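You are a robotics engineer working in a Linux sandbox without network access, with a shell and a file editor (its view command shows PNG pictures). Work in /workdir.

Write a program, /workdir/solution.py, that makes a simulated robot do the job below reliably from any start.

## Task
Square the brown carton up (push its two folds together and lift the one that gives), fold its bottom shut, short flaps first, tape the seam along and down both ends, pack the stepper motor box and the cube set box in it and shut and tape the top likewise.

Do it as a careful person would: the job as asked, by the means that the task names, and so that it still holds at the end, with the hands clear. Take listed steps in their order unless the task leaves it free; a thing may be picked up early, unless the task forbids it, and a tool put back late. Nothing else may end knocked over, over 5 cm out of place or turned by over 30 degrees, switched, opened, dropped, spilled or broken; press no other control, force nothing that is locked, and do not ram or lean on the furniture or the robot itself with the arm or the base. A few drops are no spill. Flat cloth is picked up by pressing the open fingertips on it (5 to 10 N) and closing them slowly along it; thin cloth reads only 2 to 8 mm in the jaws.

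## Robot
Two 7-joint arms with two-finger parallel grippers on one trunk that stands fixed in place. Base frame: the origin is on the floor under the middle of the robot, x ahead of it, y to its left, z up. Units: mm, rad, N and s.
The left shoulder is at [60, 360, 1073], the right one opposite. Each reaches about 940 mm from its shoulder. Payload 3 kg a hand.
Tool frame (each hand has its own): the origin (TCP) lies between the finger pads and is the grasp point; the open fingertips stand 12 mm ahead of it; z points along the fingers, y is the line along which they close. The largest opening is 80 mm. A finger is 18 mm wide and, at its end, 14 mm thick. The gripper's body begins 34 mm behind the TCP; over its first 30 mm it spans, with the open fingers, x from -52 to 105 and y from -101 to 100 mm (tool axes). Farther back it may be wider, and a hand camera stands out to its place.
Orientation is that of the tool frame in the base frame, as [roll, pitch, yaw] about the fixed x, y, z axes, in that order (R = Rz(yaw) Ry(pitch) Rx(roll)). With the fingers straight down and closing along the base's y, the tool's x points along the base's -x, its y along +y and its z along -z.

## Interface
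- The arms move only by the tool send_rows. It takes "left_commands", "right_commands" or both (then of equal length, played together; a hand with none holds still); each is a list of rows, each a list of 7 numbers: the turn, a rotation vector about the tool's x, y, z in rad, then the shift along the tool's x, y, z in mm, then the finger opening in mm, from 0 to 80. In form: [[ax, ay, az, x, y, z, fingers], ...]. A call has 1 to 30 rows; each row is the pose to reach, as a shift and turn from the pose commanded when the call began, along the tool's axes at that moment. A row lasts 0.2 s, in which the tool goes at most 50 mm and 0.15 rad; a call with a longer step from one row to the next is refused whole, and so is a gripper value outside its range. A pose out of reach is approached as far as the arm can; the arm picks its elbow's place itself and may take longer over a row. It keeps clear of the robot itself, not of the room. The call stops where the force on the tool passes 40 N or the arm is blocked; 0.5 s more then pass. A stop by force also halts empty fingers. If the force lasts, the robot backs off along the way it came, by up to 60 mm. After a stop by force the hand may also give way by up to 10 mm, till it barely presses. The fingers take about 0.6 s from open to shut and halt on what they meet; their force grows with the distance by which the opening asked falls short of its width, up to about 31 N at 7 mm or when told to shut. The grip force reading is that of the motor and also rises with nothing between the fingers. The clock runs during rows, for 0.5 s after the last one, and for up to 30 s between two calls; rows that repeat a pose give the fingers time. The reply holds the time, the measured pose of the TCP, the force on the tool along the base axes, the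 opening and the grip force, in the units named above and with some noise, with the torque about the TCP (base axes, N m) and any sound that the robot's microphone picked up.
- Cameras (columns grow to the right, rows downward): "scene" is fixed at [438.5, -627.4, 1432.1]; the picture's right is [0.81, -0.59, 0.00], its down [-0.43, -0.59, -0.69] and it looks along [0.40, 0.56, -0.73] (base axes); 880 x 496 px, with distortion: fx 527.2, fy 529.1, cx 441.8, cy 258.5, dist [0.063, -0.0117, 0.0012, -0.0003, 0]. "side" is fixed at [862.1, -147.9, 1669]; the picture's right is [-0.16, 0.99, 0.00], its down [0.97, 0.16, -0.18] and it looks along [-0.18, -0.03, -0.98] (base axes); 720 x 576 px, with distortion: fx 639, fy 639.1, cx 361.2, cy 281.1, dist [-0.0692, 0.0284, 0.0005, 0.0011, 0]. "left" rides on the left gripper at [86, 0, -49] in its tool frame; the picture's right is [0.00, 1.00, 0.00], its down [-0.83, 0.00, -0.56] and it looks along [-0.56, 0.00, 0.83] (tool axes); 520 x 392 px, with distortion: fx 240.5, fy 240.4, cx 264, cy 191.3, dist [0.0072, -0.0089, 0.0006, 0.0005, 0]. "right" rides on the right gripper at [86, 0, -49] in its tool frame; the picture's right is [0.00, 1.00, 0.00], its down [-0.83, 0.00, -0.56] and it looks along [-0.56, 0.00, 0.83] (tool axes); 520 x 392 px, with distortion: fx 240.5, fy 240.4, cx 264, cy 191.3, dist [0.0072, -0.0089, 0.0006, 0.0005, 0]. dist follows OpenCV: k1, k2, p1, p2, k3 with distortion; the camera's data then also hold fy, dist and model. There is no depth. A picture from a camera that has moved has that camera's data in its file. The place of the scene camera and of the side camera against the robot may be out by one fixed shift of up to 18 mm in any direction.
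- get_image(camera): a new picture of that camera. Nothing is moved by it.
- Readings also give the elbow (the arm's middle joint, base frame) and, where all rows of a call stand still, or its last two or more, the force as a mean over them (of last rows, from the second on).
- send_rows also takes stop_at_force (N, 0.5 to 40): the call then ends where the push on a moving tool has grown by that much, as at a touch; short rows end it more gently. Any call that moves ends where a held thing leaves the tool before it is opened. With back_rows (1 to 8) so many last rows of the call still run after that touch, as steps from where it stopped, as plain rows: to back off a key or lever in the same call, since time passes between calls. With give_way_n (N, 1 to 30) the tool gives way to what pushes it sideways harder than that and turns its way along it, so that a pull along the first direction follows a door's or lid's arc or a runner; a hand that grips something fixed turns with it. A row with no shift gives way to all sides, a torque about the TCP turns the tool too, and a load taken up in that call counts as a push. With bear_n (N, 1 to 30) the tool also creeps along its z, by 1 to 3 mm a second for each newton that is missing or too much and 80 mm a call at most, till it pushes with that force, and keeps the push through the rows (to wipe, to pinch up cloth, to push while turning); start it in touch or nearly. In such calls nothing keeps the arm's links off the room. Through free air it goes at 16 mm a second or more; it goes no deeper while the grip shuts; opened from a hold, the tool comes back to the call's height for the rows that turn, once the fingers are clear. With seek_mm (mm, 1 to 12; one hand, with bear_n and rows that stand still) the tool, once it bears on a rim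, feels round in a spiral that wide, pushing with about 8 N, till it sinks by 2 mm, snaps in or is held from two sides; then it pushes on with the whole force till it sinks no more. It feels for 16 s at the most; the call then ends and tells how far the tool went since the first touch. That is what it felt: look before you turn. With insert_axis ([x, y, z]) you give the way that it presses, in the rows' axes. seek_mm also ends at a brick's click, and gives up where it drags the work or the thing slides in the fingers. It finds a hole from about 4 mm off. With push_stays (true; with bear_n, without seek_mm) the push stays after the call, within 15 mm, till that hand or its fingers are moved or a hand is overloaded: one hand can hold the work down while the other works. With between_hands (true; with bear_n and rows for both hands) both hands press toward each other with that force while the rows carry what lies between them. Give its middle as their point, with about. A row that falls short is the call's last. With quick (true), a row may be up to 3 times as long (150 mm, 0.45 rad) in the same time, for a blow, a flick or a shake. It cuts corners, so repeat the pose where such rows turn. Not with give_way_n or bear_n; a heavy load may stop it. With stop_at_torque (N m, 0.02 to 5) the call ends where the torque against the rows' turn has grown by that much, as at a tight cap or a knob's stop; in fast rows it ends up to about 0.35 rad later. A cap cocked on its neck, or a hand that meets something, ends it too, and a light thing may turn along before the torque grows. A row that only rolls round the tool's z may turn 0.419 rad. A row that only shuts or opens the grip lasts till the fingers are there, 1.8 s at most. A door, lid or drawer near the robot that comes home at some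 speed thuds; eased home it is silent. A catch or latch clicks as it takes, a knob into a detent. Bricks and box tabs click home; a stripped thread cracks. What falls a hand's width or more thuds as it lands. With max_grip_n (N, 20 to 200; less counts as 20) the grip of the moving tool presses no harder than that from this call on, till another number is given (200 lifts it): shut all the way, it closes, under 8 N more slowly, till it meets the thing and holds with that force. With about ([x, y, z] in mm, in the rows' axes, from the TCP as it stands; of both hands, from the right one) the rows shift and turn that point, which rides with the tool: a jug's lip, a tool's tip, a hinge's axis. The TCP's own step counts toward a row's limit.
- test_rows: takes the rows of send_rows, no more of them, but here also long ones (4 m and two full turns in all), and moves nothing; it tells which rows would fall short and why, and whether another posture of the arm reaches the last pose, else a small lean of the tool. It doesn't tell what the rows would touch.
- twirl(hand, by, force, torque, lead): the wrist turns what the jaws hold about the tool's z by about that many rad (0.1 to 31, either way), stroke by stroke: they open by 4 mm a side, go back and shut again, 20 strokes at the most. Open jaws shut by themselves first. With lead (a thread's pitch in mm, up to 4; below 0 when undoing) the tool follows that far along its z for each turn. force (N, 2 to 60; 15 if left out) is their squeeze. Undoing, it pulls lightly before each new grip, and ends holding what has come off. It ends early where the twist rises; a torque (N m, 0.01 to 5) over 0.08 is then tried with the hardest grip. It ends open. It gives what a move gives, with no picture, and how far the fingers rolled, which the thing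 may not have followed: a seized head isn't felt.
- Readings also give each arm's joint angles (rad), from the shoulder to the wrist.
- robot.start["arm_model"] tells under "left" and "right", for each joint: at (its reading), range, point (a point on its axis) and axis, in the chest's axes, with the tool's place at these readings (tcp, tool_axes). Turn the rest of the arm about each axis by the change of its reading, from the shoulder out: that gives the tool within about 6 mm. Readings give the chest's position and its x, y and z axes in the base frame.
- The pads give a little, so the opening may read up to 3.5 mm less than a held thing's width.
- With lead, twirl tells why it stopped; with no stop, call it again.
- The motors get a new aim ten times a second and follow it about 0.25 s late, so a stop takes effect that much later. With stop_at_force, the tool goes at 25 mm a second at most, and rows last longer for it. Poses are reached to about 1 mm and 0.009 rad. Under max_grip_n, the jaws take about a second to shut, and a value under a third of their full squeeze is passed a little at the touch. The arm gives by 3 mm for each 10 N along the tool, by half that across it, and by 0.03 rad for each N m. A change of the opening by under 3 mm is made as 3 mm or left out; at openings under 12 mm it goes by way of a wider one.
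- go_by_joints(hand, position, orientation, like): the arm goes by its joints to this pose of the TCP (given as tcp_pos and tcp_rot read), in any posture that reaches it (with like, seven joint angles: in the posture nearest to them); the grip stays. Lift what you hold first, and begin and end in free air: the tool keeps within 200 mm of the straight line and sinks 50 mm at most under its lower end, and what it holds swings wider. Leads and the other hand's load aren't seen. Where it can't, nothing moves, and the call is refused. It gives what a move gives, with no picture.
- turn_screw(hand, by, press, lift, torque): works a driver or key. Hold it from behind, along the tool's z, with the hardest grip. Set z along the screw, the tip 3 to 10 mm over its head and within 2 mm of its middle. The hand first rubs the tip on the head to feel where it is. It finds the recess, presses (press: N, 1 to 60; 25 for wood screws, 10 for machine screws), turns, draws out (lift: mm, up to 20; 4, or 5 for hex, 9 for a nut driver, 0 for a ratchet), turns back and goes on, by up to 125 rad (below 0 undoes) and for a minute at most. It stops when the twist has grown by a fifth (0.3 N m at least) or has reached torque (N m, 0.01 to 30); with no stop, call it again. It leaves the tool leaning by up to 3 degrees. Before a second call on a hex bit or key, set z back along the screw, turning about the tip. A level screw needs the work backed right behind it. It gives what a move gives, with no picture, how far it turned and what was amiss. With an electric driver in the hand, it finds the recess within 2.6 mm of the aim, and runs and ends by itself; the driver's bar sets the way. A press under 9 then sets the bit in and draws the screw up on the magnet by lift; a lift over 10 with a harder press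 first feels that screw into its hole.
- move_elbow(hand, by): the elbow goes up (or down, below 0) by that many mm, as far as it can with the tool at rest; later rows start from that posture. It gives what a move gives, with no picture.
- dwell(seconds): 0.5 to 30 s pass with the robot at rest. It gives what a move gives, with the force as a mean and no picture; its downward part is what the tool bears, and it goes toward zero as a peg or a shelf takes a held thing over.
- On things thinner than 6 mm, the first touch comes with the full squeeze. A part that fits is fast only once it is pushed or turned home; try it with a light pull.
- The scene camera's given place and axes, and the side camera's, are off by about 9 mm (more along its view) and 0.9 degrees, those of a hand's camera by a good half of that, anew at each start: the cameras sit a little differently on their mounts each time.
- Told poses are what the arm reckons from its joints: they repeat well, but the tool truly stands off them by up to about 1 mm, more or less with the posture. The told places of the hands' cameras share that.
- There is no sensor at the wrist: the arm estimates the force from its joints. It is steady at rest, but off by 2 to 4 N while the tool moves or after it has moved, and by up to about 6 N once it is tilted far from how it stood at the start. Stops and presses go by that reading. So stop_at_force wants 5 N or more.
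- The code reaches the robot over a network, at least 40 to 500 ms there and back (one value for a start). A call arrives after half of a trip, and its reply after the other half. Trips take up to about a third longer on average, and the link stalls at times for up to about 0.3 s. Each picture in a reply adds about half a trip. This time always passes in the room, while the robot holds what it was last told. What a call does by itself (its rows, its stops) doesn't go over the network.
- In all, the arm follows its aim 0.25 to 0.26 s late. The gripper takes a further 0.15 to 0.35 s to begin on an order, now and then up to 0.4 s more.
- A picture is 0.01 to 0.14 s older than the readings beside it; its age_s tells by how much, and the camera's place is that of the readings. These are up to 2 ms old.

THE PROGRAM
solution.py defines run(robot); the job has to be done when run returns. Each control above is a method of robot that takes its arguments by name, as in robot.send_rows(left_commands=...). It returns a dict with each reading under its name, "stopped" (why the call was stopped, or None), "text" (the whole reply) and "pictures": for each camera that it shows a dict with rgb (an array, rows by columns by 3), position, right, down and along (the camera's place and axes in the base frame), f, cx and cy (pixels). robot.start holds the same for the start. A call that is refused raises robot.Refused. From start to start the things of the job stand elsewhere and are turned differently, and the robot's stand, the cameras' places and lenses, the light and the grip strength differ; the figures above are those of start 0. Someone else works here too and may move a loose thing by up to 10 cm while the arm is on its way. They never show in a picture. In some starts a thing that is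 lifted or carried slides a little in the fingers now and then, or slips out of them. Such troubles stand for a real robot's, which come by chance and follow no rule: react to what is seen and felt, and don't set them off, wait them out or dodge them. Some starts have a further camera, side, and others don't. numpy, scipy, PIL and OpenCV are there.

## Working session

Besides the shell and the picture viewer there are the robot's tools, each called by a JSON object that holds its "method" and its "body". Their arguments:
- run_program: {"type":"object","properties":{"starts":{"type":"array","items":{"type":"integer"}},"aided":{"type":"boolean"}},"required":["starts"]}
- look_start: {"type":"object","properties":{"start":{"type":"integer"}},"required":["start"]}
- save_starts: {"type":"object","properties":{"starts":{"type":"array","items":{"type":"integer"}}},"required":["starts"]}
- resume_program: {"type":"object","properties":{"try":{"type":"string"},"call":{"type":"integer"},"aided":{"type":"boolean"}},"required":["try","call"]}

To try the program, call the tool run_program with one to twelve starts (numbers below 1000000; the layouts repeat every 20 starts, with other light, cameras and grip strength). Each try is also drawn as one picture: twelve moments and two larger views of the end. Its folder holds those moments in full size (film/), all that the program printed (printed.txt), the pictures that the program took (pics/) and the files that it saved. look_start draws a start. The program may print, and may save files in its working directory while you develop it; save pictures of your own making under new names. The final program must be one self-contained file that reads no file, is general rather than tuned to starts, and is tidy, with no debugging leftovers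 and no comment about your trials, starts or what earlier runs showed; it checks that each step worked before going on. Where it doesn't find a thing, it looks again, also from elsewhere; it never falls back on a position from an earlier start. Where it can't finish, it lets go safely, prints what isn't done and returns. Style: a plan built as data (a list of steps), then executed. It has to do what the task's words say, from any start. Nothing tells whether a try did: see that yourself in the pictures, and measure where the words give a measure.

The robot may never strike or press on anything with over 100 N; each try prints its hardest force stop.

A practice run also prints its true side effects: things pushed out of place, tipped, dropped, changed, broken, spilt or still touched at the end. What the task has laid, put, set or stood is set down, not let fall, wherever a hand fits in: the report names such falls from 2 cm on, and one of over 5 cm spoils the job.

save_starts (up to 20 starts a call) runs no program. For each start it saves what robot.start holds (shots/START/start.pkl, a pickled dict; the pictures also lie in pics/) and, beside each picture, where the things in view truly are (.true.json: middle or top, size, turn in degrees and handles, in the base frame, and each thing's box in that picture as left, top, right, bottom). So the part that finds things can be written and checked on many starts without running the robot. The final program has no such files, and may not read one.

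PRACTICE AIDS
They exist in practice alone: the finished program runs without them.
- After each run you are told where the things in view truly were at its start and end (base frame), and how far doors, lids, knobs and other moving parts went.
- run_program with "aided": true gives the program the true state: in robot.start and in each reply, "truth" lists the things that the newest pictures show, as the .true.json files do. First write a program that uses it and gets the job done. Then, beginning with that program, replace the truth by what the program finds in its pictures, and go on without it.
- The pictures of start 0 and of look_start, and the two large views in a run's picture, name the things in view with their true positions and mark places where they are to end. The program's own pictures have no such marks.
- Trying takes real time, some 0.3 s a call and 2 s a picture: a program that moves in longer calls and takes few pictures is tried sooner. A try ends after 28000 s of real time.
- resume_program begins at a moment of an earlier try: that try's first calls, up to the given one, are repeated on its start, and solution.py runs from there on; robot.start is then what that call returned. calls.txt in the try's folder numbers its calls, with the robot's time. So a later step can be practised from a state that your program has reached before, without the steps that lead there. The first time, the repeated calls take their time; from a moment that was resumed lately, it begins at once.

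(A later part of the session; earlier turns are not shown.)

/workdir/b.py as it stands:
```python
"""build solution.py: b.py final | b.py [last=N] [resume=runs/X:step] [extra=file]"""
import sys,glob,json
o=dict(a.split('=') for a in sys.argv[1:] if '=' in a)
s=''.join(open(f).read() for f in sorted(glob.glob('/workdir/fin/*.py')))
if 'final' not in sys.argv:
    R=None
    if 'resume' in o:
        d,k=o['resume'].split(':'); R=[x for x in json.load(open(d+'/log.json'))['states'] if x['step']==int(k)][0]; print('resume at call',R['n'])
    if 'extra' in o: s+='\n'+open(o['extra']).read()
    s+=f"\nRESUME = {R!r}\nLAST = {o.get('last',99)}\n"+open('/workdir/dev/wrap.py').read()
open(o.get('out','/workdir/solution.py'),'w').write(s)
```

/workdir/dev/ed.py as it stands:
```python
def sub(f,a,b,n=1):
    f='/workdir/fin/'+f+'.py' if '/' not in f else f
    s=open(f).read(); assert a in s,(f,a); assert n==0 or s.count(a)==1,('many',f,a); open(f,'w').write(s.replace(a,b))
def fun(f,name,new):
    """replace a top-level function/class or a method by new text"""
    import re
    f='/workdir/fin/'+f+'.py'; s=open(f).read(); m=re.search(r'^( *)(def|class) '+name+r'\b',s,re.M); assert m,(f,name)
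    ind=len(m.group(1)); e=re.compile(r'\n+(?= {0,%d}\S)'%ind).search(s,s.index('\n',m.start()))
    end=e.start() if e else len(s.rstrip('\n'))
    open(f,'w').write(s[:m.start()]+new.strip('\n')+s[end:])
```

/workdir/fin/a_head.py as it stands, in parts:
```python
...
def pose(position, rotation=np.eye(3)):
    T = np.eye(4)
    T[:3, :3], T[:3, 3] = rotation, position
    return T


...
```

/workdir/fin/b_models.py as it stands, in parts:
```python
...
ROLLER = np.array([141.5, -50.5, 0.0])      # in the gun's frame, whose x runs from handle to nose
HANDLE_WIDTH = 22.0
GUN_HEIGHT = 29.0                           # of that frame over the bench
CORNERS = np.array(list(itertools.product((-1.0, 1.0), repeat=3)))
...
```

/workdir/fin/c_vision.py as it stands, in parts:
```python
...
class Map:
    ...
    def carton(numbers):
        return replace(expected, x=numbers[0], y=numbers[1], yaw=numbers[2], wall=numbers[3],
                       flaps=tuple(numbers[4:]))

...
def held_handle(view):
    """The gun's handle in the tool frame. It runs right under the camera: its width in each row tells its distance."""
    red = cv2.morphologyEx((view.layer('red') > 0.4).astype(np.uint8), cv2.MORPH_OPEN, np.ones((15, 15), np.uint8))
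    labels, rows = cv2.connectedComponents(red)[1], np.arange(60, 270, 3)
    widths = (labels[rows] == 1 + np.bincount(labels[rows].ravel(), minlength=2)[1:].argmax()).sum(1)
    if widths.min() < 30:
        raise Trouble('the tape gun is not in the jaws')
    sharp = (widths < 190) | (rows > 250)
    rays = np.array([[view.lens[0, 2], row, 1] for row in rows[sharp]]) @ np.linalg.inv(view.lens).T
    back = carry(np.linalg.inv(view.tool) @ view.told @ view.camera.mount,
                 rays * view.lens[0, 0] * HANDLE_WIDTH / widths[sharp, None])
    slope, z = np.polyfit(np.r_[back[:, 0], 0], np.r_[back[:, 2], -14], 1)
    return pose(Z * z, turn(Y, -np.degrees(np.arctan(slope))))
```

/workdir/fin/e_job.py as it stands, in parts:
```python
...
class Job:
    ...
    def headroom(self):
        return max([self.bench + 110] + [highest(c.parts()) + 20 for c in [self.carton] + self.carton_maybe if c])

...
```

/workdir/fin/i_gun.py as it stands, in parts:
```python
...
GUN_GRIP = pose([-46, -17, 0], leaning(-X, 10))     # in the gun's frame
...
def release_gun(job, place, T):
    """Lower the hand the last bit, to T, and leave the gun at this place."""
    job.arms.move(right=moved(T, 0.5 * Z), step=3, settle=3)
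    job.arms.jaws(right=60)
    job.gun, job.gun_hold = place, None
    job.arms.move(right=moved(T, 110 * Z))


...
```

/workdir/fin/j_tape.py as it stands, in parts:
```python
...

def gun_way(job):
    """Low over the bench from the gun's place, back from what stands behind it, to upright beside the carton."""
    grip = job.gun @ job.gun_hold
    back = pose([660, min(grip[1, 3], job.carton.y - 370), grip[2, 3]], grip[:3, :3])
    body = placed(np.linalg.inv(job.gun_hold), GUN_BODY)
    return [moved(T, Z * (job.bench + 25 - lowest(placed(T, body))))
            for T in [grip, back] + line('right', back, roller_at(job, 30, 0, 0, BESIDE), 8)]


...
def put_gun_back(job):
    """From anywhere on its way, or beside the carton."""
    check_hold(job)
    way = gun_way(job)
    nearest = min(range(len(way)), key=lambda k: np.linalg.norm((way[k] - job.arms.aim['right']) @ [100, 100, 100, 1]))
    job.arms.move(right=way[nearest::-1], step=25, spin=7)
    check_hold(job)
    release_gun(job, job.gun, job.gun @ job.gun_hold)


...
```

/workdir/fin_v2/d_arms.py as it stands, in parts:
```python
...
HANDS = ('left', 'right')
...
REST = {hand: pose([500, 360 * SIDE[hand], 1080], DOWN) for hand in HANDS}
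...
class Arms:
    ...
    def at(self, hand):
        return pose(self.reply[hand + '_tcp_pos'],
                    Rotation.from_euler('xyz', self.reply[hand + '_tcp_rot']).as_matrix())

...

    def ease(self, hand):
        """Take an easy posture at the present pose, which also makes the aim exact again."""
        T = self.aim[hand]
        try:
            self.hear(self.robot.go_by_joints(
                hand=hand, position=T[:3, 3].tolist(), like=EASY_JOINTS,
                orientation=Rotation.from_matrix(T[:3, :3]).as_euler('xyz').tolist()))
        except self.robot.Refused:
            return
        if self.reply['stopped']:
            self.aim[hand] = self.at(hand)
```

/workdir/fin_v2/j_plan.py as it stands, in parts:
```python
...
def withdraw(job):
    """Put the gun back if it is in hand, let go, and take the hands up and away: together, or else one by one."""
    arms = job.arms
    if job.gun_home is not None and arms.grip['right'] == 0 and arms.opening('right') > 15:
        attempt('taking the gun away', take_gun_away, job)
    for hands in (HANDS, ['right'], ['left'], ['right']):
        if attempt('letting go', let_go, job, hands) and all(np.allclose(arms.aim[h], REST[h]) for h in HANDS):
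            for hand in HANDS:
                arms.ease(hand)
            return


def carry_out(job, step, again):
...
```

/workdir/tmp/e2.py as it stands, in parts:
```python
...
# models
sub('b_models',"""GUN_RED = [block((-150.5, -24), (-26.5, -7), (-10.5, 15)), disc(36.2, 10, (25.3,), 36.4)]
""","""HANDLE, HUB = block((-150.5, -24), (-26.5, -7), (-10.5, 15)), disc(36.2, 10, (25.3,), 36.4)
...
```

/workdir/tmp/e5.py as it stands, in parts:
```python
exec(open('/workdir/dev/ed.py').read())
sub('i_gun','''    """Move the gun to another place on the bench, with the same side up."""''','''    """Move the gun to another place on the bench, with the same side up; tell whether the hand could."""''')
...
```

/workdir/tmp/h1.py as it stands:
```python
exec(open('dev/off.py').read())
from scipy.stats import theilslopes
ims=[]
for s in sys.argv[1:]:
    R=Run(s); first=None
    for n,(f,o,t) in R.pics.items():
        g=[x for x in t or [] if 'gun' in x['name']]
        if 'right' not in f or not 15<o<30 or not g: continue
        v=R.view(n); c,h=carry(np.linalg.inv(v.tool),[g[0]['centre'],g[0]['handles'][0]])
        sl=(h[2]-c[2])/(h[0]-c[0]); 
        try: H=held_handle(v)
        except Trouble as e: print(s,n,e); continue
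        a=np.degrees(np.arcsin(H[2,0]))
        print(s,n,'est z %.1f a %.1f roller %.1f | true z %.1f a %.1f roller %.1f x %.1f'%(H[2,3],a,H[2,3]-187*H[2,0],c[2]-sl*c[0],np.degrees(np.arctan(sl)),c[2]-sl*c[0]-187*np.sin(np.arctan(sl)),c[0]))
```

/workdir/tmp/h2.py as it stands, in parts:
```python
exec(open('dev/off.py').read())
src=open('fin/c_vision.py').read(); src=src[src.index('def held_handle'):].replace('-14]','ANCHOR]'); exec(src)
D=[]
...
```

```bash
cd /workdir; cat > tmp/e.py <<'E'
exec(open('dev/ed.py').read())
sub('b_models',"HANDLE_WIDTH = 22.0\n","HANDLE_WIDTH, HANDLE_HALF_HEIGHT = 20.5, 12.5\n")
sub('c_vision',"np.r_[back[:, 2], -14]","np.r_[back[:, 2], -HANDLE_HALF_HEIGHT]")
sub('j_tape','''def gun_way(job):
    """Low over the bench from the gun's place, back from what stands behind it, to upright beside the carton."""
    grip = job.gun @ job.gun_hold
''','''def at_gun_place(job):
    """The tool with the gun in its place; if that has pivoted in the jaws, the bench turns it back."""
    return pose((job.gun @ job.gun_hold)[:3, 3], (job.gun @ GUN_GRIP)[:3, :3])


def gun_way(job):
    """Low over the bench from the gun's place, back from what stands behind it, to upright beside the carton."""
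    grip = at_gun_place(job)
''')
sub('j_tape',"release_gun(job, job.gun, job.gun @ job.gun_hold)","release_gun(job, job.gun, at_gun_place(job))")
sub('d_arms','''    def ease(self, hand):
        """Take an easy posture at the present pose, which also makes the aim exact again."""
        T = self.aim[hand]
''','''    def ease(self, hand, T):
        """Take an easy posture at this pose, which also makes the aim exact again."""
''')
sub('d_arms','''        if self.reply['stopped']:
            self.aim[hand] = self.at(hand)
''','''        self.aim[hand] = self.at(hand) if self.reply['stopped'] else T
''')
sub('k_plan','''            for hand in HANDS:
                arms.ease(hand)
            return
''','''            break
    for hand in HANDS:
        if arms.aim[hand][2, 3] > job.headroom() - 60:
            arms.ease(hand, REST[hand])
''')
E
python tmp/e.py; grep -n "ease(" fin/*; python tmp/h1.py 043_start5 | head -3; python b.py; python dev/dry2.py 14 2>&1 | grep -v "joints\|  take \|roll_carton" | tail -5
```

```text
fin/d_arms.py:105:    def ease(self, hand, T):
fin/k_plan.py:55:            arms.ease(hand, REST[hand])
043_start5 159 est z -12.4 a -10.3 roller 20.9 | true z 2.2 a -9.9 roller 34.2 x -44.5
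043_start5 162 est z -12.5 a -17.9 roller 44.8 | true z 1.8 a -16.9 roller 56.1 x -44.1
043_start5 164 est z -13.3 a 15.9 roller -64.6 | true z 1.8 a 16.2 roller -50.4 x -46.9
carry_box shift_box <genexpr> stow_boxes   #45  {} (207, 'hand', 'l7') r m0.00 [738. 154. 777.] [ 0.7  1.3 -0.   0.8 -0.   0.7  0.2]
jaws shift_box <genexpr> stow_boxes   #46  {} (209, 'hand', 'l7') r m0.00 [738. 154. 777.] [ 0.7  1.3 -0.   0.8 -0.   0.7  0.2]
travel look seek see_box   #47  {} (172, 'hand', 'l7') l m0.64 [ 500.  360. 1080.] [ 0.2 -0.3 -0.2  2.4 -0.1  1.1  0. ] r m0.07 [738. 154. 864.] [ 0.7  1.1 -0.   0.9 -0.   0.7  0.2]
The carton is packed, shut and taped.
calls 367
```

```bash
cd /workdir; cat > tmp/e.py <<'E'
exec(open('dev/ed.py').read())
sub('c_vision',"np.polyfit(np.r_[back[:, 0], 0], np.r_[back[:, 2], -HANDLE_HALF_HEIGHT], 1)","np.polyfit(np.r_[back[:, 0], 0], np.r_[back[:, 2] + HANDLE_HALF_HEIGHT, 0], 1)")
E
python tmp/e.py; python b.py; python -c "import ast;ast.parse(open('solution.py').read())"
```

```text
(no output)
```

{"method": "run_program", "body": {"starts": [14,15,16,17,18,19,9,13,3,10,12,1], "aided": true}}

```text
start 14: the program ran to its end; ended at 1222 s after 611 calls; force stops 0; side effects: none; picture: runs/044_start14/film.png
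truly, at the start (base frame, mm): brown carton middle [755.0, -320.0, 742.0], turned -83.0 degrees; stepper motor box middle [873.0, -94.0, 765.0], turned -151.0 degrees; brown carton inside top [715.0, -325.0, 813.0], turned -83.0 degrees; cube set box middle [748.0, -68.0, 755.0], turned 29.0 degrees; brown carton back bottom flap middle [691.0, -469.0, 751.0], turned to 0.0 degrees (shut 90.0, open 0.0); brown carton right bottom flap middle [699.0, -499.0, 744.0], turned to -0.0 degrees (shut 90.0, open 0.0); brown carton front bottom flap middle [674.0, -331.0, 742.0], turned to 0.0 degrees (shut 90.0, open 0.0); brown carton left bottom flap middle [674.0, -300.0, 748.0], turned to 0.0 degrees (shut 90.0, open 0.0); brown carton back wall middle [772.0, -459.0, 751.0], turned to 178.0 degrees (shut 90.0, open 0.0); brown carton right wall middle [776.0, -489.0, 744.0], turned to 2.0 degrees (shut 90.0, open 0.0); brown carton left wall middle [751.0, -291.0, 748.0], turned to 2.0 degrees (shut 90.0, open 0.0)
truly, at the end (base frame, mm): brown carton middle [696.0, 8.0, 787.0], turned -16.0 degrees; stepper motor box middle [637.0, -56.0, 772.0], turned 164.0 degrees; brown carton inside top [676.0, -61.0, 748.0], turned -16.0 degrees; cube set box middle [718.0, -80.0, 762.0], turned -15.0 degrees; red tape gun middle [665.0, -250.0, 804.0], turned -90.0 degrees; brown carton back top flap middle [671.0, -102.0, 851.0], turned to 59.8 degrees (shut 90.0, open 0.0); brown carton back wall middle [663.0, -132.0, 787.0], turned to 92.7 degrees (shut 90.0, open 0.0); brown carton left top flap middle [616.0, -42.0, 830.0], turned to 88.7 degrees (shut 90.0, open 0.0); brown carton left wall middle [581.0, -34.0, 787.0], turned to 87.3 degrees (shut 90.0, open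 0.0); brown carton right top flap middle [743.0, -82.0, 830.0], turned to 88.8 degrees (shut 90.0, open 0.0); brown carton front top flap middle [688.0, -19.0, 855.0], turned to 52.9 degrees (shut 90.0, open 0.0)
truly, parts that move: brown carton back bottom flap turns from 90 (shut) to 0 (open) degrees: 0 at the start, -53.3 to 90.5 on the way, 90 at the end; brown carton right bottom flap turns from 90 (shut) to 0 (open) degrees: -0 at the start, -0 to 157.7 on the way, 89.7 at the end; brown carton front bottom flap turns from 90 (shut) to 0 (open) degrees: 0 at the start, -54 to 90.5 on the way, 90 at the end; brown carton left bottom flap turns from 90 (shut) to 0 (open) degrees: 0 at the start, 0 to 155.9 on the way, 89.7 at the end; brown carton back wall turns from 90 (shut) to 0 (open) degrees: 178 at the start, 45 to 178 on the way, 92.7 at the end; brown carton right wall turns from 90 (shut) to 0 (open) degrees: 2 at the start, 2 to 135 on the way, 87.3 at the end; brown carton left wall turns from 90 (shut) to 0 (open) degrees: 2 at the start, 2 to 135 on the way, 87.3 at the end; brown carton back top flap turns from 90 (shut) to 0 (open) degrees: 0 at the start, -73.1 to 91.2 on the way, 59.8 at the end
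#203 Trouble (tape the bottom): stopped in row 30 (right hand): the held thing left the tool.
#482 Trouble (tape the top): stopped in row 5 (right hand): the held thing left the tool.
#515 Trouble (ready the gun for the top): the tape gun is not to be seen.
#546 Trouble (ready the gun for the top): the tape gun is not to be seen.
#577 Trouble (ready the gun for the top): the tape gun is not to be seen.
#608 Trouble (ready the gun for the top): the tape gun is not to be seen.
#611 Not done: ready the gun for the top; tape the top; leave the gun in its place again; check the top tape.

start 15: the program ran to its end; ended at 1257 s after 652 calls; force stops 0; side effects: none; picture: runs/044_start15/film.png
truly, at the start (base frame, mm): brown carton middle [693.0, -51.0, 742.0], turned -97.0 degrees; stepper motor box middle [727.0, 267.0, 765.0], turned -92.0 degrees; brown carton inside top [653.0, -46.0, 813.0], turned -97.0 degrees; cube set box middle [880.0, 78.0, 755.0], turned 52.0 degrees; brown carton back bottom flap middle [595.0, -180.0, 751.0], turned to 0.0 degrees (shut 90.0, open 0.0); brown carton back wall middle [675.0, -190.0, 751.0], turned to 178.0 degrees (shut 90.0, open 0.0); brown carton right wall middle [672.0, -220.0, 744.0], turned to 2.0 degrees (shut 90.0, open 0.0); brown carton back top flap middle [756.0, -200.0, 751.0], turned to 0.0 degrees (shut 90.0, open 0.0); brown carton front bottom flap middle [612.0, -41.0, 742.0], turned to 0.0 degrees (shut 90.0, open 0.0); brown carton right top flap middle [749.0, -229.0, 744.0], turned to -0.0 degrees (shut 90.0, open 0.0); brown carton left bottom flap middle [619.0, -12.0, 748.0], turned to 0.0 degrees (shut 90.0, open 0.0); brown carton left wall middle [696.0,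 -21.0, 748.0], turned to 2.0 degrees (shut 90.0, open 0.0); brown carton front top flap middle [773.0, -61.0, 742.0], turned to 0.0 degrees (shut 90.0, open 0.0); brown carton left top flap middle [773.0, -31.0, 748.0], turned to 0.0 degrees (shut 90.0, open 0.0)
truly, at the end (base frame, mm): brown carton middle [700.0, 1.0, 787.0], turned -14.0 degrees; stepper motor box middle [648.0, -64.0, 772.0], turned 166.0 degrees; brown carton inside top [682.0, -69.0, 748.0], turned -14.0 degrees; cube set box middle [723.0, -88.0, 762.0], turned -15.0 degrees; brown carton back top flap middle [680.0, -105.0, 833.0], turned to 90.1 degrees (shut 90.0, open 0.0); brown carton back wall middle [671.0, -140.0, 787.0], turned to 92.6 degrees (shut 90.0, open 0.0); brown carton left top flap middle [622.0, -52.0, 829.0], turned to 90.0 degrees (shut 90.0, open 0.0); brown carton left wall middle [587.0, -45.0, 787.0], turned to 87.4 degrees (shut 90.0, open 0.0); brown carton right top flap middle [749.0, -87.0, 829.0], turned to 90.0 degrees (shut 90.0, open 0.0)
truly, parts that move: brown carton back bottom flap turns from 90 (shut) to 0 (open) degrees: 0 at the start, -52.8 to 90.5 on the way, 90 at the end; brown carton back wall turns from 90 (shut) to 0 (open) degrees: 178 at the start, 45 to 178 on the way, 92.6 at the end; brown carton right wall turns from 90 (shut) to 0 (open) degrees: 2 at the start, 2 to 135 on the way, 87.4 at the end; brown carton back top flap turns from 90 (shut) to 0 (open) degrees: 0 at the start, -72.4 to 91.2 on the way, 90.1 at the end; brown carton front bottom flap turns from 90 (shut) to 0 (open) degrees: 0 at the start, -54.5 to 90.5 on the way, 90 at the end; brown carton right top flap turns from 90 (shut) to 0 (open) degrees: -0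 at the start, -0 to 121.2 on the way, 90 at the end; brown carton left bottom flap turns from 90 (shut) to 0 (open) degrees: 0 at the start, 0 to 157.1 on the way, 89.7 at the end; brown carton left wall turns from 90 (shut) to 0 (open) degrees: 2 at the start, 2 to 135 on the way, 87.4 at the end
#237 Trouble (putting the gun down): stopped in row 13 (right hand): the held thing left the tool.
#437 Trouble (tape the top): the roller does not bear on the carton.
#442 Trouble (taking the gun away): stopped in row 23 (right hand): the held thing left the tool.
#521 Trouble (tape the top): the roller does not bear on the carton.
#652 The carton is packed, shut and taped.

start 16: the program ran to its end; ended at 1026 s after 501 calls; force stops 0; side effects: none; picture: runs/044_start16/film.png
truly, at the start (base frame, mm): brown carton middle [710.0, -251.0, 742.0], turned -114.0 degrees; stepper motor box middle [708.0, 118.0, 765.0], turned 153.0 degrees; brown carton inside top [674.0, -235.0, 813.0], turned -114.0 degrees; cube set box middle [814.0, -73.0, 755.0], turned 6.0 degrees; brown carton back bottom flap middle [578.0, -345.0, 751.0], turned to 0.0 degrees (shut 90.0, open 0.0); brown carton right bottom flap middle [570.0, -374.0, 744.0], turned to -0.0 degrees (shut 90.0, open 0.0); brown carton back wall middle [652.0, -378.0, 751.0], turned to 178.0 degrees (shut 90.0, open 0.0); brown carton right wall middle [640.0, -406.0, 744.0], turned to 2.0 degrees (shut 90.0, open 0.0); brown carton front bottom flap middle [636.0, -217.0, 742.0], turned to 0.0 degrees (shut 90.0, open 0.0); brown carton left bottom flap middle [652.0, -192.0, 748.0], turned to 0.0 degrees (shut 90.0, open 0.0); brown carton back top flap middle [727.0, -412.0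, 751.0], turned to 0.0 degrees (shut 90.0, open 0.0); brown carton right top flap middle [710.0, -438.0, 744.0], turned to -0.0 degrees (shut 90.0, open 0.0); brown carton left wall middle [723.0, -224.0, 748.0], turned to 2.0 degrees (shut 90.0, open 0.0); brown carton front top flap middle [784.0, -285.0, 742.0], turned to 0.0 degrees (shut 90.0, open 0.0)
truly, at the end (base frame, mm): brown carton middle [696.0, 7.0, 787.0], turned -15.0 degrees; stepper motor box middle [639.0, -57.0, 772.0], turned -15.0 degrees; brown carton inside top [677.0, -63.0, 748.0], turned -15.0 degrees; cube set box middle [717.0, -79.0, 762.0], turned -14.0 degrees; brown carton back top flap middle [673.0, -99.0, 833.0], turned to 90.1 degrees (shut 90.0, open 0.0); brown carton back wall middle [664.0, -133.0, 787.0], turned to 92.2 degrees (shut 90.0, open 0.0); brown carton left top flap middle [616.0, -45.0, 829.0], turned to 90.0 degrees (shut 90.0, open 0.0); brown carton left wall middle [582.0, -37.0, 787.0], turned to 87.8 degrees (shut 90.0, open 0.0); brown carton right top flap middle [743.0, -82.0, 829.0], turned to 90.0 degrees (shut 90.0, open 0.0)
truly, parts that move: brown carton back bottom flap turns from 90 (shut) to 0 (open) degrees: 0 at the start, -52 to 90.5 on the way, 90 at the end; brown carton right bottom flap turns from 90 (shut) to 0 (open) degrees: -0 at the start, -0 to 158.1 on the way, 89.7 at the end; brown carton back wall turns from 90 (shut) to 0 (open) degrees: 178 at the start, 45 to 178 on the way, 92.2 at the end; brown carton right wall turns from 90 (shut) to 0 (open) degrees: 2 at the start, 2 to 135 on the way, 87.8 at the end; brown carton front bottom flap turns from 90 (shut) to 0 (open) degrees: 0 at the start, -53.9 to 90.4 on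 the way, 90 at the end; brown carton left bottom flap turns from 90 (shut) to 0 (open) degrees: 0 at the start, 0 to 153.8 on the way, 89.7 at the end; brown carton back top flap turns from 90 (shut) to 0 (open) degrees: 0 at the start, -71.4 to 91.2 on the way, 90.1 at the end; brown carton right top flap turns from 90 (shut) to 0 (open) degrees: -0 at the start, -0 to 119.7 on the way, 90 at the end
#325 Trouble (pack the stepper motor box): the fingers met something over the stepper motor box.
#501 The carton is packed, shut and taped.

start 17: the program ran to its end; ended at 1014 s after 480 calls; force stops 0; side effects: none; picture: runs/044_start17/film.png
truly, at the start (base frame, mm): brown carton middle [668.0, -116.0, 742.0], turned -62.0 degrees; stepper motor box middle [823.0, 44.0, 765.0], turned -159.0 degrees; brown carton inside top [633.0, -135.0, 813.0], turned -62.0 degrees; cube set box middle [776.0, 192.0, 755.0], turned 139.0 degrees; brown carton back bottom flap middle [661.0, -278.0, 751.0], turned to 0.0 degrees (shut 90.0, open 0.0); brown carton front bottom flap middle [596.0, -154.0, 742.0], turned to 0.0 degrees (shut 90.0, open 0.0); brown carton left bottom flap middle [585.0, -125.0, 748.0], turned to 0.0 degrees (shut 90.0, open 0.0); brown carton back wall middle [733.0, -240.0, 751.0], turned to 178.0 degrees (shut 90.0, open 0.0); brown carton left wall middle [654.0, -90.0, 748.0], turned to 2.0 degrees (shut 90.0, open 0.0); brown carton back top flap middle [805.0, -202.0, 751.0], turned to 0.0 degrees (shut 90.0, open 0.0); brown carton front top flap middle [740.0, -79.0, 742.0], turned to 0.0 degrees (shut 90.0, open 0.0); brown carton left top flap middle [723.0, -54.0, 748.0], turned to 0.0 degrees (shut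 90.0, open 0.0)
truly, at the end (base frame, mm): brown carton middle [699.0, 7.0, 787.0], turned -14.0 degrees; stepper motor box middle [645.0, -57.0, 772.0], turned 165.0 degrees; brown carton inside top [681.0, -63.0, 748.0], turned -14.0 degrees; cube set box middle [724.0, -79.0, 762.0], turned -15.0 degrees; brown carton back top flap middle [678.0, -100.0, 833.0], turned to 90.1 degrees (shut 90.0, open 0.0); brown carton back wall middle [670.0, -134.0, 787.0], turned to 92.7 degrees (shut 90.0, open 0.0); brown carton left top flap middle [620.0, -46.0, 829.0], turned to 90.0 degrees (shut 90.0, open 0.0); brown carton left wall middle [585.0, -39.0, 787.0], turned to 87.3 degrees (shut 90.0, open 0.0); brown carton right top flap middle [748.0, -82.0, 829.0], turned to 90.0 degrees (shut 90.0, open 0.0)
truly, parts that move: brown carton back bottom flap turns from 90 (shut) to 0 (open) degrees: 0 at the start, -54.5 to 90.5 on the way, 90 at the end; brown carton front bottom flap turns from 90 (shut) to 0 (open) degrees: 0 at the start, -59.2 to 90.5 on the way, 90 at the end; brown carton left bottom flap turns from 90 (shut) to 0 (open) degrees: 0 at the start, 0 to 159.2 on the way, 89.7 at the end; brown carton back wall turns from 90 (shut) to 0 (open) degrees: 178 at the start, 45 to 178 on the way, 92.7 at the end; brown carton left wall turns from 90 (shut) to 0 (open) degrees: 2 at the start, 2 to 135 on the way, 87.3 at the end; brown carton back top flap turns from 90 (shut) to 0 (open) degrees: 0 at the start, -70.7 to 91.2 on the way, 90.1 at the end; brown carton front top flap turns from 90 (shut) to 0 (open) degrees: 0 at the start, -65.9 to 90.3 on the way, 90.3 at the end; brown carton left top flap turns from 90 (shut) to 0 (open) degrees: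 0 at the start, 0 to 115.7 on the way, 90 at the end
#141 Trouble (fold the short bottom flaps): stopped in row 8 (right hand): the arm was blocked (forearm on the other arm).
#143 Trouble (letting go): a pose is out of reach.
#480 The carton is packed, shut and taped.

start 18: the program ran to its end; ended at 1471 s after 747 calls; force stops 0; side effects: none; picture: runs/044_start18/film.png
truly, at the start (base frame, mm): brown carton middle [707.0, -183.0, 742.0], turned -89.0 degrees; stepper motor box middle [700.0, -24.0, 765.0], turned -25.0 degrees; brown carton inside top [667.0, -184.0, 813.0], turned -89.0 degrees; cube set box middle [859.0, 204.0, 755.0], turned -65.0 degrees; brown carton front bottom flap middle [626.0, -184.0, 742.0], turned to 0.0 degrees (shut 90.0, open 0.0); brown carton left bottom flap middle [629.0, -154.0, 748.0], turned to 0.0 degrees (shut 90.0, open 0.0); brown carton back bottom flap middle [628.0, -324.0, 751.0], turned to 0.0 degrees (shut 90.0, open 0.0); brown carton right bottom flap middle [632.0, -354.0, 744.0], turned to -0.0 degrees (shut 90.0, open 0.0); brown carton left wall middle [706.0, -153.0, 748.0], turned to 2.0 degrees (shut 90.0, open 0.0); brown carton back wall middle [709.0, -323.0, 751.0], turned to 178.0 degrees (shut 90.0, open 0.0); brown carton right wall middle [710.0, -353.0, 744.0], turned to 2.0 degrees (shut 90.0, open 0.0); brown carton left top flap middle [784.0, -151.0, 748.0], turned to 0.0 degrees (shut 90.0, open 0.0); brown carton front top flap middle [788.0, -182.0, 742.0], turned to 0.0 degrees (shut 90.0, open 0.0); brown carton back top flap middle [791.0, -321.0, 751.0], turned to 0.0 degrees (shut 90.0, open 0.0); brown carton right top flap middle [787.0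, -352.0, 744.0], turned to -0.0 degrees (shut 90.0, open 0.0)
truly, at the end (base frame, mm): brown carton middle [701.0, 1.0, 787.0], turned -13.0 degrees; stepper motor box middle [652.0, -64.0, 772.0], turned 166.0 degrees; brown carton inside top [684.0, -69.0, 748.0], turned -13.0 degrees; cube set box middle [727.0, -83.0, 762.0], turned 166.0 degrees; brown carton back top flap middle [681.0, -106.0, 833.0], turned to 90.1 degrees (shut 90.0, open 0.0); brown carton back wall middle [672.0, -140.0, 787.0], turned to 92.0 degrees (shut 90.0, open 0.0); brown carton left top flap middle [622.0, -53.0, 829.0], turned to 89.9 degrees (shut 90.0, open 0.0); brown carton left wall middle [587.0, -46.0, 787.0], turned to 88.0 degrees (shut 90.0, open 0.0); brown carton right top flap middle [751.0, -86.0, 829.0], turned to 89.9 degrees (shut 90.0, open 0.0)
truly, parts that move: brown carton front bottom flap turns from 90 (shut) to 0 (open) degrees: 0 at the start, -51.7 to 90.6 on the way, 90 at the end; brown carton left bottom flap turns from 90 (shut) to 0 (open) degrees: 0 at the start, 0 to 159.8 on the way, 89.7 at the end; brown carton back bottom flap turns from 90 (shut) to 0 (open) degrees: 0 at the start, -55 to 90.6 on the way, 90 at the end; brown carton right bottom flap turns from 90 (shut) to 0 (open) degrees: -0 at the start, -0 to 158.1 on the way, 89.7 at the end; brown carton left wall turns from 90 (shut) to 0 (open) degrees: 2 at the start, 2 to 135 on the way, 88 at the end; brown carton back wall turns from 90 (shut) to 0 (open) degrees: 178 at the start, 45 to 178 on the way, 92 at the end; brown carton right wall turns from 90 (shut) to 0 (open) degrees: 2 at the start, 2 to 135 on the way, 88 at the end; brown carton left top flap turns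 from 90 (shut) to 0 (open) degrees: 0 at the start, 0 to 113.7 on the way, 89.9 at the end
#54 Trouble (move the boxes out of the way): the stepper motor box is not where it was.
#232 Trouble (tape the bottom): the roller does not bear on the carton.
#485 Trouble (tape the top): stopped in row 30 (right hand): the held thing left the tool.
#506 Trouble (ready the gun for the top): the grip on the gun's handle is bad.
#581 Trouble (tape the top): the roller does not bear on the carton.
#672 Trouble (putting the gun down): stopped in row 19 (right hand): the held thing left the tool.
#747 The carton is packed, shut and taped.

start 19: the program ran to its end; ended at 1188 s after 583 calls; force stops 0; side effects: none; picture: runs/044_start19/film.png
truly, at the start (base frame, mm): brown carton middle [746.0, -254.0, 742.0], turned -89.0 degrees; stepper motor box middle [733.0, -12.0, 765.0], turned 77.0 degrees; brown carton inside top [706.0, -254.0, 813.0], turned -89.0 degrees; cube set box middle [632.0, 69.0, 755.0], turned 104.0 degrees; brown carton back bottom flap middle [666.0, -394.0, 751.0], turned to 0.0 degrees (shut 90.0, open 0.0); brown carton right bottom flap middle [670.0, -424.0, 744.0], turned to -0.0 degrees (shut 90.0, open 0.0); brown carton front bottom flap middle [665.0, -254.0, 742.0], turned to 0.0 degrees (shut 90.0, open 0.0); brown carton left bottom flap middle [668.0, -224.0, 748.0], turned to 0.0 degrees (shut 90.0, open 0.0); brown carton back wall middle [748.0, -393.0, 751.0], turned to 178.0 degrees (shut 90.0, open 0.0); brown carton right wall middle [748.0, -424.0, 744.0], turned to 2.0 degrees (shut 90.0, open 0.0); brown carton left wall middle [746.0, -223.0, 748.0], turned to 2.0 degrees (shut 90.0, open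 0.0); red tape gun middle [744.0, -586.0, 769.0], turned 10.0 degrees
truly, at the end (base frame, mm): brown carton middle [693.0, 8.0, 787.0], turned -14.0 degrees; stepper motor box middle [640.0, -55.0, 772.0], turned 166.0 degrees; brown carton inside top [675.0, -62.0, 748.0], turned -14.0 degrees; cube set box middle [717.0, -78.0, 762.0], turned -15.0 degrees; brown carton back top flap middle [672.0, -98.0, 833.0], turned to 90.1 degrees (shut 90.0, open 0.0); brown carton back wall middle [663.0, -133.0, 787.0], turned to 92.6 degrees (shut 90.0, open 0.0); brown carton left top flap middle [614.0, -45.0, 829.0], turned to 89.9 degrees (shut 90.0, open 0.0); brown carton left wall middle [579.0, -37.0, 787.0], turned to 87.4 degrees (shut 90.0, open 0.0); brown carton right top flap middle [742.0, -81.0, 829.0], turned to 89.9 degrees (shut 90.0, open 0.0)
truly, parts that move: brown carton back bottom flap turns from 90 (shut) to 0 (open) degrees: 0 at the start, -53.5 to 90.5 on the way, 90 at the end; brown carton right bottom flap turns from 90 (shut) to 0 (open) degrees: -0 at the start, -0 to 157.6 on the way, 89.7 at the end; brown carton front bottom flap turns from 90 (shut) to 0 (open) degrees: 0 at the start, -53.7 to 90.5 on the way, 90 at the end; brown carton left bottom flap turns from 90 (shut) to 0 (open) degrees: 0 at the start, 0 to 157 on the way, 89.7 at the end; brown carton back wall turns from 90 (shut) to 0 (open) degrees: 178 at the start, 45 to 178 on the way, 92.6 at the end; brown carton right wall turns from 90 (shut) to 0 (open) degrees: 2 at the start, 2 to 135 on the way, 87.4 at the end; brown carton left wall turns from 90 (shut) to 0 (open) degrees: 2 at the start, 2 to 135 on the way, 87.4 at the end; brown carton back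 top flap turns from 90 (shut) to 0 (open) degrees: 0 at the start, -68.5 to 91.2 on the way, 90.1 at the end
#269 Trouble (check the bottom tape): the tape does not cover the seam and both ends.
#583 The carton is packed, shut and taped.

start 9: the program ran to its end; ended at 1060 s after 496 calls; force stops 0; side effects: none; picture: runs/044_start9/film.png
truly, at the start (base frame, mm): brown carton middle [684.0, -207.0, 742.0], turned -76.0 degrees; stepper motor box middle [628.0, -1.0, 765.0], turned 151.0 degrees; brown carton inside top [646.0, -216.0, 813.0], turned -76.0 degrees; cube set box middle [816.0, 277.0, 755.0], turned -24.0 degrees; brown carton front bottom flap middle [605.0, -226.0, 742.0], turned to 0.0 degrees (shut 90.0, open 0.0); brown carton left bottom flap middle [602.0, -196.0, 748.0], turned to 0.0 degrees (shut 90.0, open 0.0); brown carton back bottom flap middle [639.0, -362.0, 751.0], turned to 0.0 degrees (shut 90.0, open 0.0); brown carton right bottom flap middle [650.0, -390.0, 744.0], turned to -0.0 degrees (shut 90.0, open 0.0); brown carton left wall middle [677.0, -178.0, 748.0], turned to 2.0 degrees (shut 90.0, open 0.0); brown carton back wall middle [718.0, -343.0, 751.0], turned to 178.0 degrees (shut 90.0, open 0.0)
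truly, at the end (base frame, mm): brown carton middle [699.0, 8.0, 787.0], turned -14.0 degrees; stepper motor box middle [646.0, -58.0, 772.0], turned 165.0 degrees; brown carton inside top [682.0, -61.0, 748.0], turned -14.0 degrees; cube set box middle [721.0, -79.0, 762.0], turned -14.0 degrees; brown carton back top flap middle [677.0, -97.0, 833.0], turned to 90.1 degrees (shut 90.0, open 0.0); brown carton back wall middle [668.0, -132.0, 787.0], turned to 91.7 degrees (shut 90.0, open 0.0); brown carton left top flap middle [620.0, -45.0, 829.0], turned to 89.9 degrees (shut 90.0, open 0.0); brown carton left wall middle [585.0, -37.0, 787.0], turned to 88.3 degrees (shut 90.0, open 0.0)
truly, parts that move: brown carton front bottom flap turns from 90 (shut) to 0 (open) degrees: 0 at the start, -53.1 to 90.7 on the way, 90 at the end; brown carton left bottom flap turns from 90 (shut) to 0 (open) degrees: 0 at the start, 0 to 159.6 on the way, 89.7 at the end; brown carton back bottom flap turns from 90 (shut) to 0 (open) degrees: 0 at the start, -53.1 to 90.6 on the way, 90 at the end; brown carton right bottom flap turns from 90 (shut) to 0 (open) degrees: -0 at the start, -0 to 158.1 on the way, 89.7 at the end; brown carton left wall turns from 90 (shut) to 0 (open) degrees: 2 at the start, 2 to 135 on the way, 88.3 at the end; brown carton back wall turns from 90 (shut) to 0 (open) degrees: 178 at the start, 45 to 178 on the way, 91.7 at the end; brown carton back top flap turns from 90 (shut) to 0 (open) degrees: 0 at the start, -72.6 to 91.5 on the way, 90.1 at the end; brown carton front top flap turns from 90 (shut) to 0 (open) degrees: 0 at the start, -61.3 to 90.3 on the way, 90.3 at the end
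#55 Trouble (move the boxes out of the way): the stepper motor box is not where it was.
#496 The carton is packed, shut and taped.

start 13: the program ran to its end; ended at 1036 s after 493 calls; force stops 0; side effects: none; picture: runs/044_start13/film.png
truly, at the start (base frame, mm): brown carton middle [782.0, -232.0, 742.0], turned -112.0 degrees; stepper motor box middle [784.0, 151.0, 765.0], turned 9.0 degrees; brown carton inside top [745.0, -217.0, 813.0], turned -112.0 degrees; cube set box middle [754.0, 25.0, 755.0], turned -82.0 degrees; brown carton back bottom flap middle [654.0, -331.0, 751.0], turned to 0.0 degrees (shut 90.0, open 0.0); brown carton right bottom flap middle [646.0, -361.0, 744.0], turned to -0.0 degrees (shut 90.0, open 0.0); brown carton right wall middle [718.0, -390.0, 744.0], turned to 2.0 degrees (shut 90.0, open 0.0); brown carton back wall middle [729.0, -362.0, 751.0], turned to 178.0 degrees (shut 90.0, open 0.0); brown carton front bottom flap middle [706.0, -202.0, 742.0], turned to 0.0 degrees (shut 90.0, open 0.0); brown carton left bottom flap middle [721.0, -175.0, 748.0], turned to 0.0 degrees (shut 90.0, open 0.0); brown carton right top flap middle [790.0, -419.0, 744.0], turned to -0.0 degrees (shut 90.0, open 0.0); brown carton back top flap middle [805.0, -392.0, 751.0], turned to 0.0 degrees (shut 90.0, open 0.0); brown carton left wall middle [793.0, -204.0, 748.0], turned to 2.0 degrees (shut 90.0, open 0.0); brown carton front top flap middle [857.0, -262.0, 742.0], turned to 0.0 degrees (shut 90.0, open 0.0)
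truly, at the end (base frame, mm): brown carton middle [696.0, 9.0, 787.0], turned -13.0 degrees; stepper motor box middle [642.0, -58.0, 772.0], turned -14.0 degrees; brown carton inside top [680.0, -61.0, 748.0], turned -13.0 degrees; cube set box middle [720.0, -80.0, 762.0], turned 166.0 degrees; brown carton back top flap middle [675.0, -97.0, 833.0], turned to 90.1 degrees (shut 90.0, open 0.0); brown carton back wall middle [667.0, -132.0, 787.0], turned to 91.5 degrees (shut 90.0, open 0.0); brown carton left top flap middle [617.0, -45.0, 829.0], turned to 90.0 degrees (shut 90.0, open 0.0); brown carton left wall middle [582.0, -38.0, 787.0], turned to 88.5 degrees (shut 90.0, open 0.0)
truly, parts that move: brown carton back bottom flap turns from 90 (shut) to 0 (open) degrees: 0 at the start, -54.1 to 90.6 on the way, 90 at the end; brown carton right bottom flap turns from 90 (shut) to 0 (open) degrees: -0 at the start, -0 to 158.4 on the way, 89.7 at the end; brown carton right wall turns from 90 (shut) to 0 (open) degrees: 2 at the start, 2 to 135 on the way, 88.5 at the end; brown carton back wall turns from 90 (shut) to 0 (open) degrees: 178 at the start, 45 to 178 on the way, 91.5 at the end; brown carton front bottom flap turns from 90 (shut) to 0 (open) degrees: 0 at the start, -53.4 to 90.7 on the way, 90 at the end; brown carton left bottom flap turns from 90 (shut) to 0 (open) degrees: 0 at the start, 0 to 159.9 on the way, 89.7 at the end; brown carton right top flap turns from 90 (shut) to 0 (open) degrees: -0 at the start, -0 to 119.4 on the way, 90 at the end; brown carton back top flap turns from 90 (shut) to 0 (open) degrees: 0 at the start, -72.7 to 91.7 on the way, 90.1 at the end
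#317 Trouble (pack the stepper motor box): the fingers met something over the stepper motor box.
#493 The carton is packed, shut and taped.

start 3: the program ran to its end; ended at 954 s after 461 calls; force stops 0; side effects: none; picture: runs/044_start3/film.png
truly, at the start (base frame, mm): brown carton middle [709.0, -204.0, 742.0], turned -66.0 degrees; stepper motor box middle [837.0, 6.0, 765.0], turned -178.0 degrees; brown carton inside top [673.0, -220.0, 813.0], turned -66.0 degrees; cube set box middle [739.0, -8.0, 755.0], turned -96.0 degrees; brown carton left bottom flap middle [626.0, -207.0, 748.0], turned to 0.0 degrees (shut 90.0, open 0.0); brown carton front bottom flap middle [635.0, -236.0, 742.0], turned to 0.0 degrees (shut 90.0, open 0.0); brown carton back bottom flap middle [691.0, -365.0, 751.0], turned to 0.0 degrees (shut 90.0, open 0.0); brown carton right bottom flap middle [706.0, -391.0, 744.0], turned to -0.0 degrees (shut 90.0, open 0.0); brown carton left wall middle [697.0, -176.0, 748.0], turned to 2.0 degrees (shut 90.0, open 0.0)
truly, at the end (base frame, mm): brown carton middle [698.0, 7.0, 787.0], turned -14.0 degrees; stepper motor box middle [643.0, -57.0, 772.0], turned -14.0 degrees; brown carton inside top [681.0, -62.0, 748.0], turned -14.0 degrees; cube set box middle [722.0, -79.0, 762.0], turned 166.0 degrees; brown carton back top flap middle [676.0, -98.0, 833.0], turned to 90.1 degrees (shut 90.0, open 0.0); brown carton back wall middle [667.0, -133.0, 787.0], turned to 91.7 degrees (shut 90.0, open 0.0); brown carton left top flap middle [618.0, -46.0, 829.0], turned to 89.9 degrees (shut 90.0, open 0.0); brown carton left wall middle [584.0, -38.0, 787.0], turned to 88.3 degrees (shut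 90.0, open 0.0); brown carton right top flap middle [746.0, -80.0, 829.0], turned to 89.9 degrees (shut 90.0, open 0.0)
truly, parts that move: brown carton left bottom flap turns from 90 (shut) to 0 (open) degrees: 0 at the start, 0 to 159.1 on the way, 89.7 at the end; brown carton front bottom flap turns from 90 (shut) to 0 (open) degrees: 0 at the start, -53.2 to 90.6 on the way, 90 at the end; brown carton back bottom flap turns from 90 (shut) to 0 (open) degrees: 0 at the start, -53.2 to 90.6 on the way, 90 at the end; brown carton right bottom flap turns from 90 (shut) to 0 (open) degrees: -0 at the start, -0 to 158 on the way, 89.7 at the end; brown carton left wall turns from 90 (shut) to 0 (open) degrees: 2 at the start, 2 to 135 on the way, 88.3 at the end; brown carton back wall turns from 90 (shut) to 0 (open) degrees: 178 at the start, 45 to 178 on the way, 91.7 at the end; brown carton right wall turns from 90 (shut) to 0 (open) degrees: 2 at the start, 2 to 135 on the way, 88.3 at the end; brown carton back top flap turns from 90 (shut) to 0 (open) degrees: 0 at the start, -70.7 to 91.5 on the way, 90.1 at the end
#461 The carton is packed, shut and taped.

start 10: the program ran to its end; ended at 1166 s after 471 calls; force stops 0; side effects: none; picture: runs/044_start10/film.png
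truly, at the start (base frame, mm): brown carton middle [744.0, -113.0, 742.0], turned -119.0 degrees; stepper motor box middle [759.0, 201.0, 765.0], turned 37.0 degrees; brown carton inside top [710.0, -93.0, 813.0], turned -119.0 degrees; cube set box middle [782.0, 96.0, 755.0], turned 37.0 degrees; brown carton back bottom flap middle [605.0, -195.0, 751.0], turned to 0.0 degrees (shut 90.0, open 0.0); brown carton back wall middle [676.0, -235.0, 751.0], turned to 178.0 degrees (shut 90.0, open 0.0); brown carton right bottom flap middle [594.0, -223.0, 744.0], turned to -0.0 degrees (shut 90.0, open 0.0); brown carton right wall middle [661.0, -261.0, 744.0], turned to 2.0 degrees (shut 90.0, open 0.0); brown carton back top flap middle [747.0, -274.0, 751.0], turned to 0.0 degrees (shut 90.0, open 0.0); brown carton right top flap middle [729.0, -299.0, 744.0], turned to -0.0 degrees (shut 90.0, open 0.0); brown carton front bottom flap middle [673.0, -73.0, 742.0], turned to 0.0 degrees (shut 90.0, open 0.0); brown carton left bottom flap middle [692.0, -49.0, 748.0], turned to 0.0 degrees (shut 90.0, open 0.0); brown carton left wall middle [759.0, -86.0, 748.0], turned to 2.0 degrees (shut 90.0, open 0.0); brown carton front top flap middle [815.0, -152.0, 742.0], turned to 0.0 degrees (shut 90.0, open 0.0); brown carton left top flap middle [827.0, -124.0, 748.0], turned to 0.0 degrees (shut 90.0, open 0.0)
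truly, at the end (base frame, mm): brown carton middle [699.0, 8.0, 787.0], turned -14.0 degrees; stepper motor box middle [643.0, -58.0, 772.0], turned 167.0 degrees; brown carton inside top [681.0, -62.0, 748.0], turned -14.0 degrees; cube set box middle [722.0, -81.0, 762.0], turned -13.0 degrees; brown carton back top flap middle [679.0, -98.0, 833.0], turned to 90.1 degrees (shut 90.0, open 0.0); brown carton back wall middle [670.0, -133.0, 787.0], turned to 92.6 degrees (shut 90.0, open 0.0); brown carton left top flap middle [620.0, -45.0, 829.0], turned to 90.0 degrees (shut 90.0, open 0.0); brown carton left wall middle [586.0, -38.0, 787.0], turned to 87.4 degrees (shut 90.0, open 0.0)
truly, parts that move: brown carton back bottom flap turns from 90 (shut) to 0 (open) degrees: 0 at the start, -54.7 to 90.5 on the way, 90 at the end; brown carton back wall turns from 90 (shut) to 0 (open) degrees: 178 at the start, 45 to 178 on the way, 92.6 at the end; brown carton right bottom flap turns from 90 (shut) to 0 (open) degrees: -0 at the start, -0 to 157.8 on the way, 89.7 at the end; brown carton right wall turns from 90 (shut) to 0 (open) degrees: 2 at the start, 2 to 135 on the way, 87.4 at the end; brown carton back top flap turns from 90 (shut) to 0 (open) degrees: 0 at the start, -73.8 to 91.1 on the way, 90.1 at the end; brown carton right top flap turns from 90 (shut) to 0 (open) degrees: -0 at the start, -0 to 118.8 on the way, 90 at the end; brown carton front bottom flap turns from 90 (shut) to 0 (open) degrees: 0 at the start, -52.3 to 90.5 on the way, 90 at the end; brown carton left bottom flap turns from 90 (shut) to 0 (open) degrees: 0 at the start, 0 to 160.4 on the way, 89.7 at the end
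#471 The carton is packed, shut and taped.

start 12: the program ran to its end; ended at 226 s after 208 calls; force stops 0; side effects: none; picture: runs/044_start12/film.png
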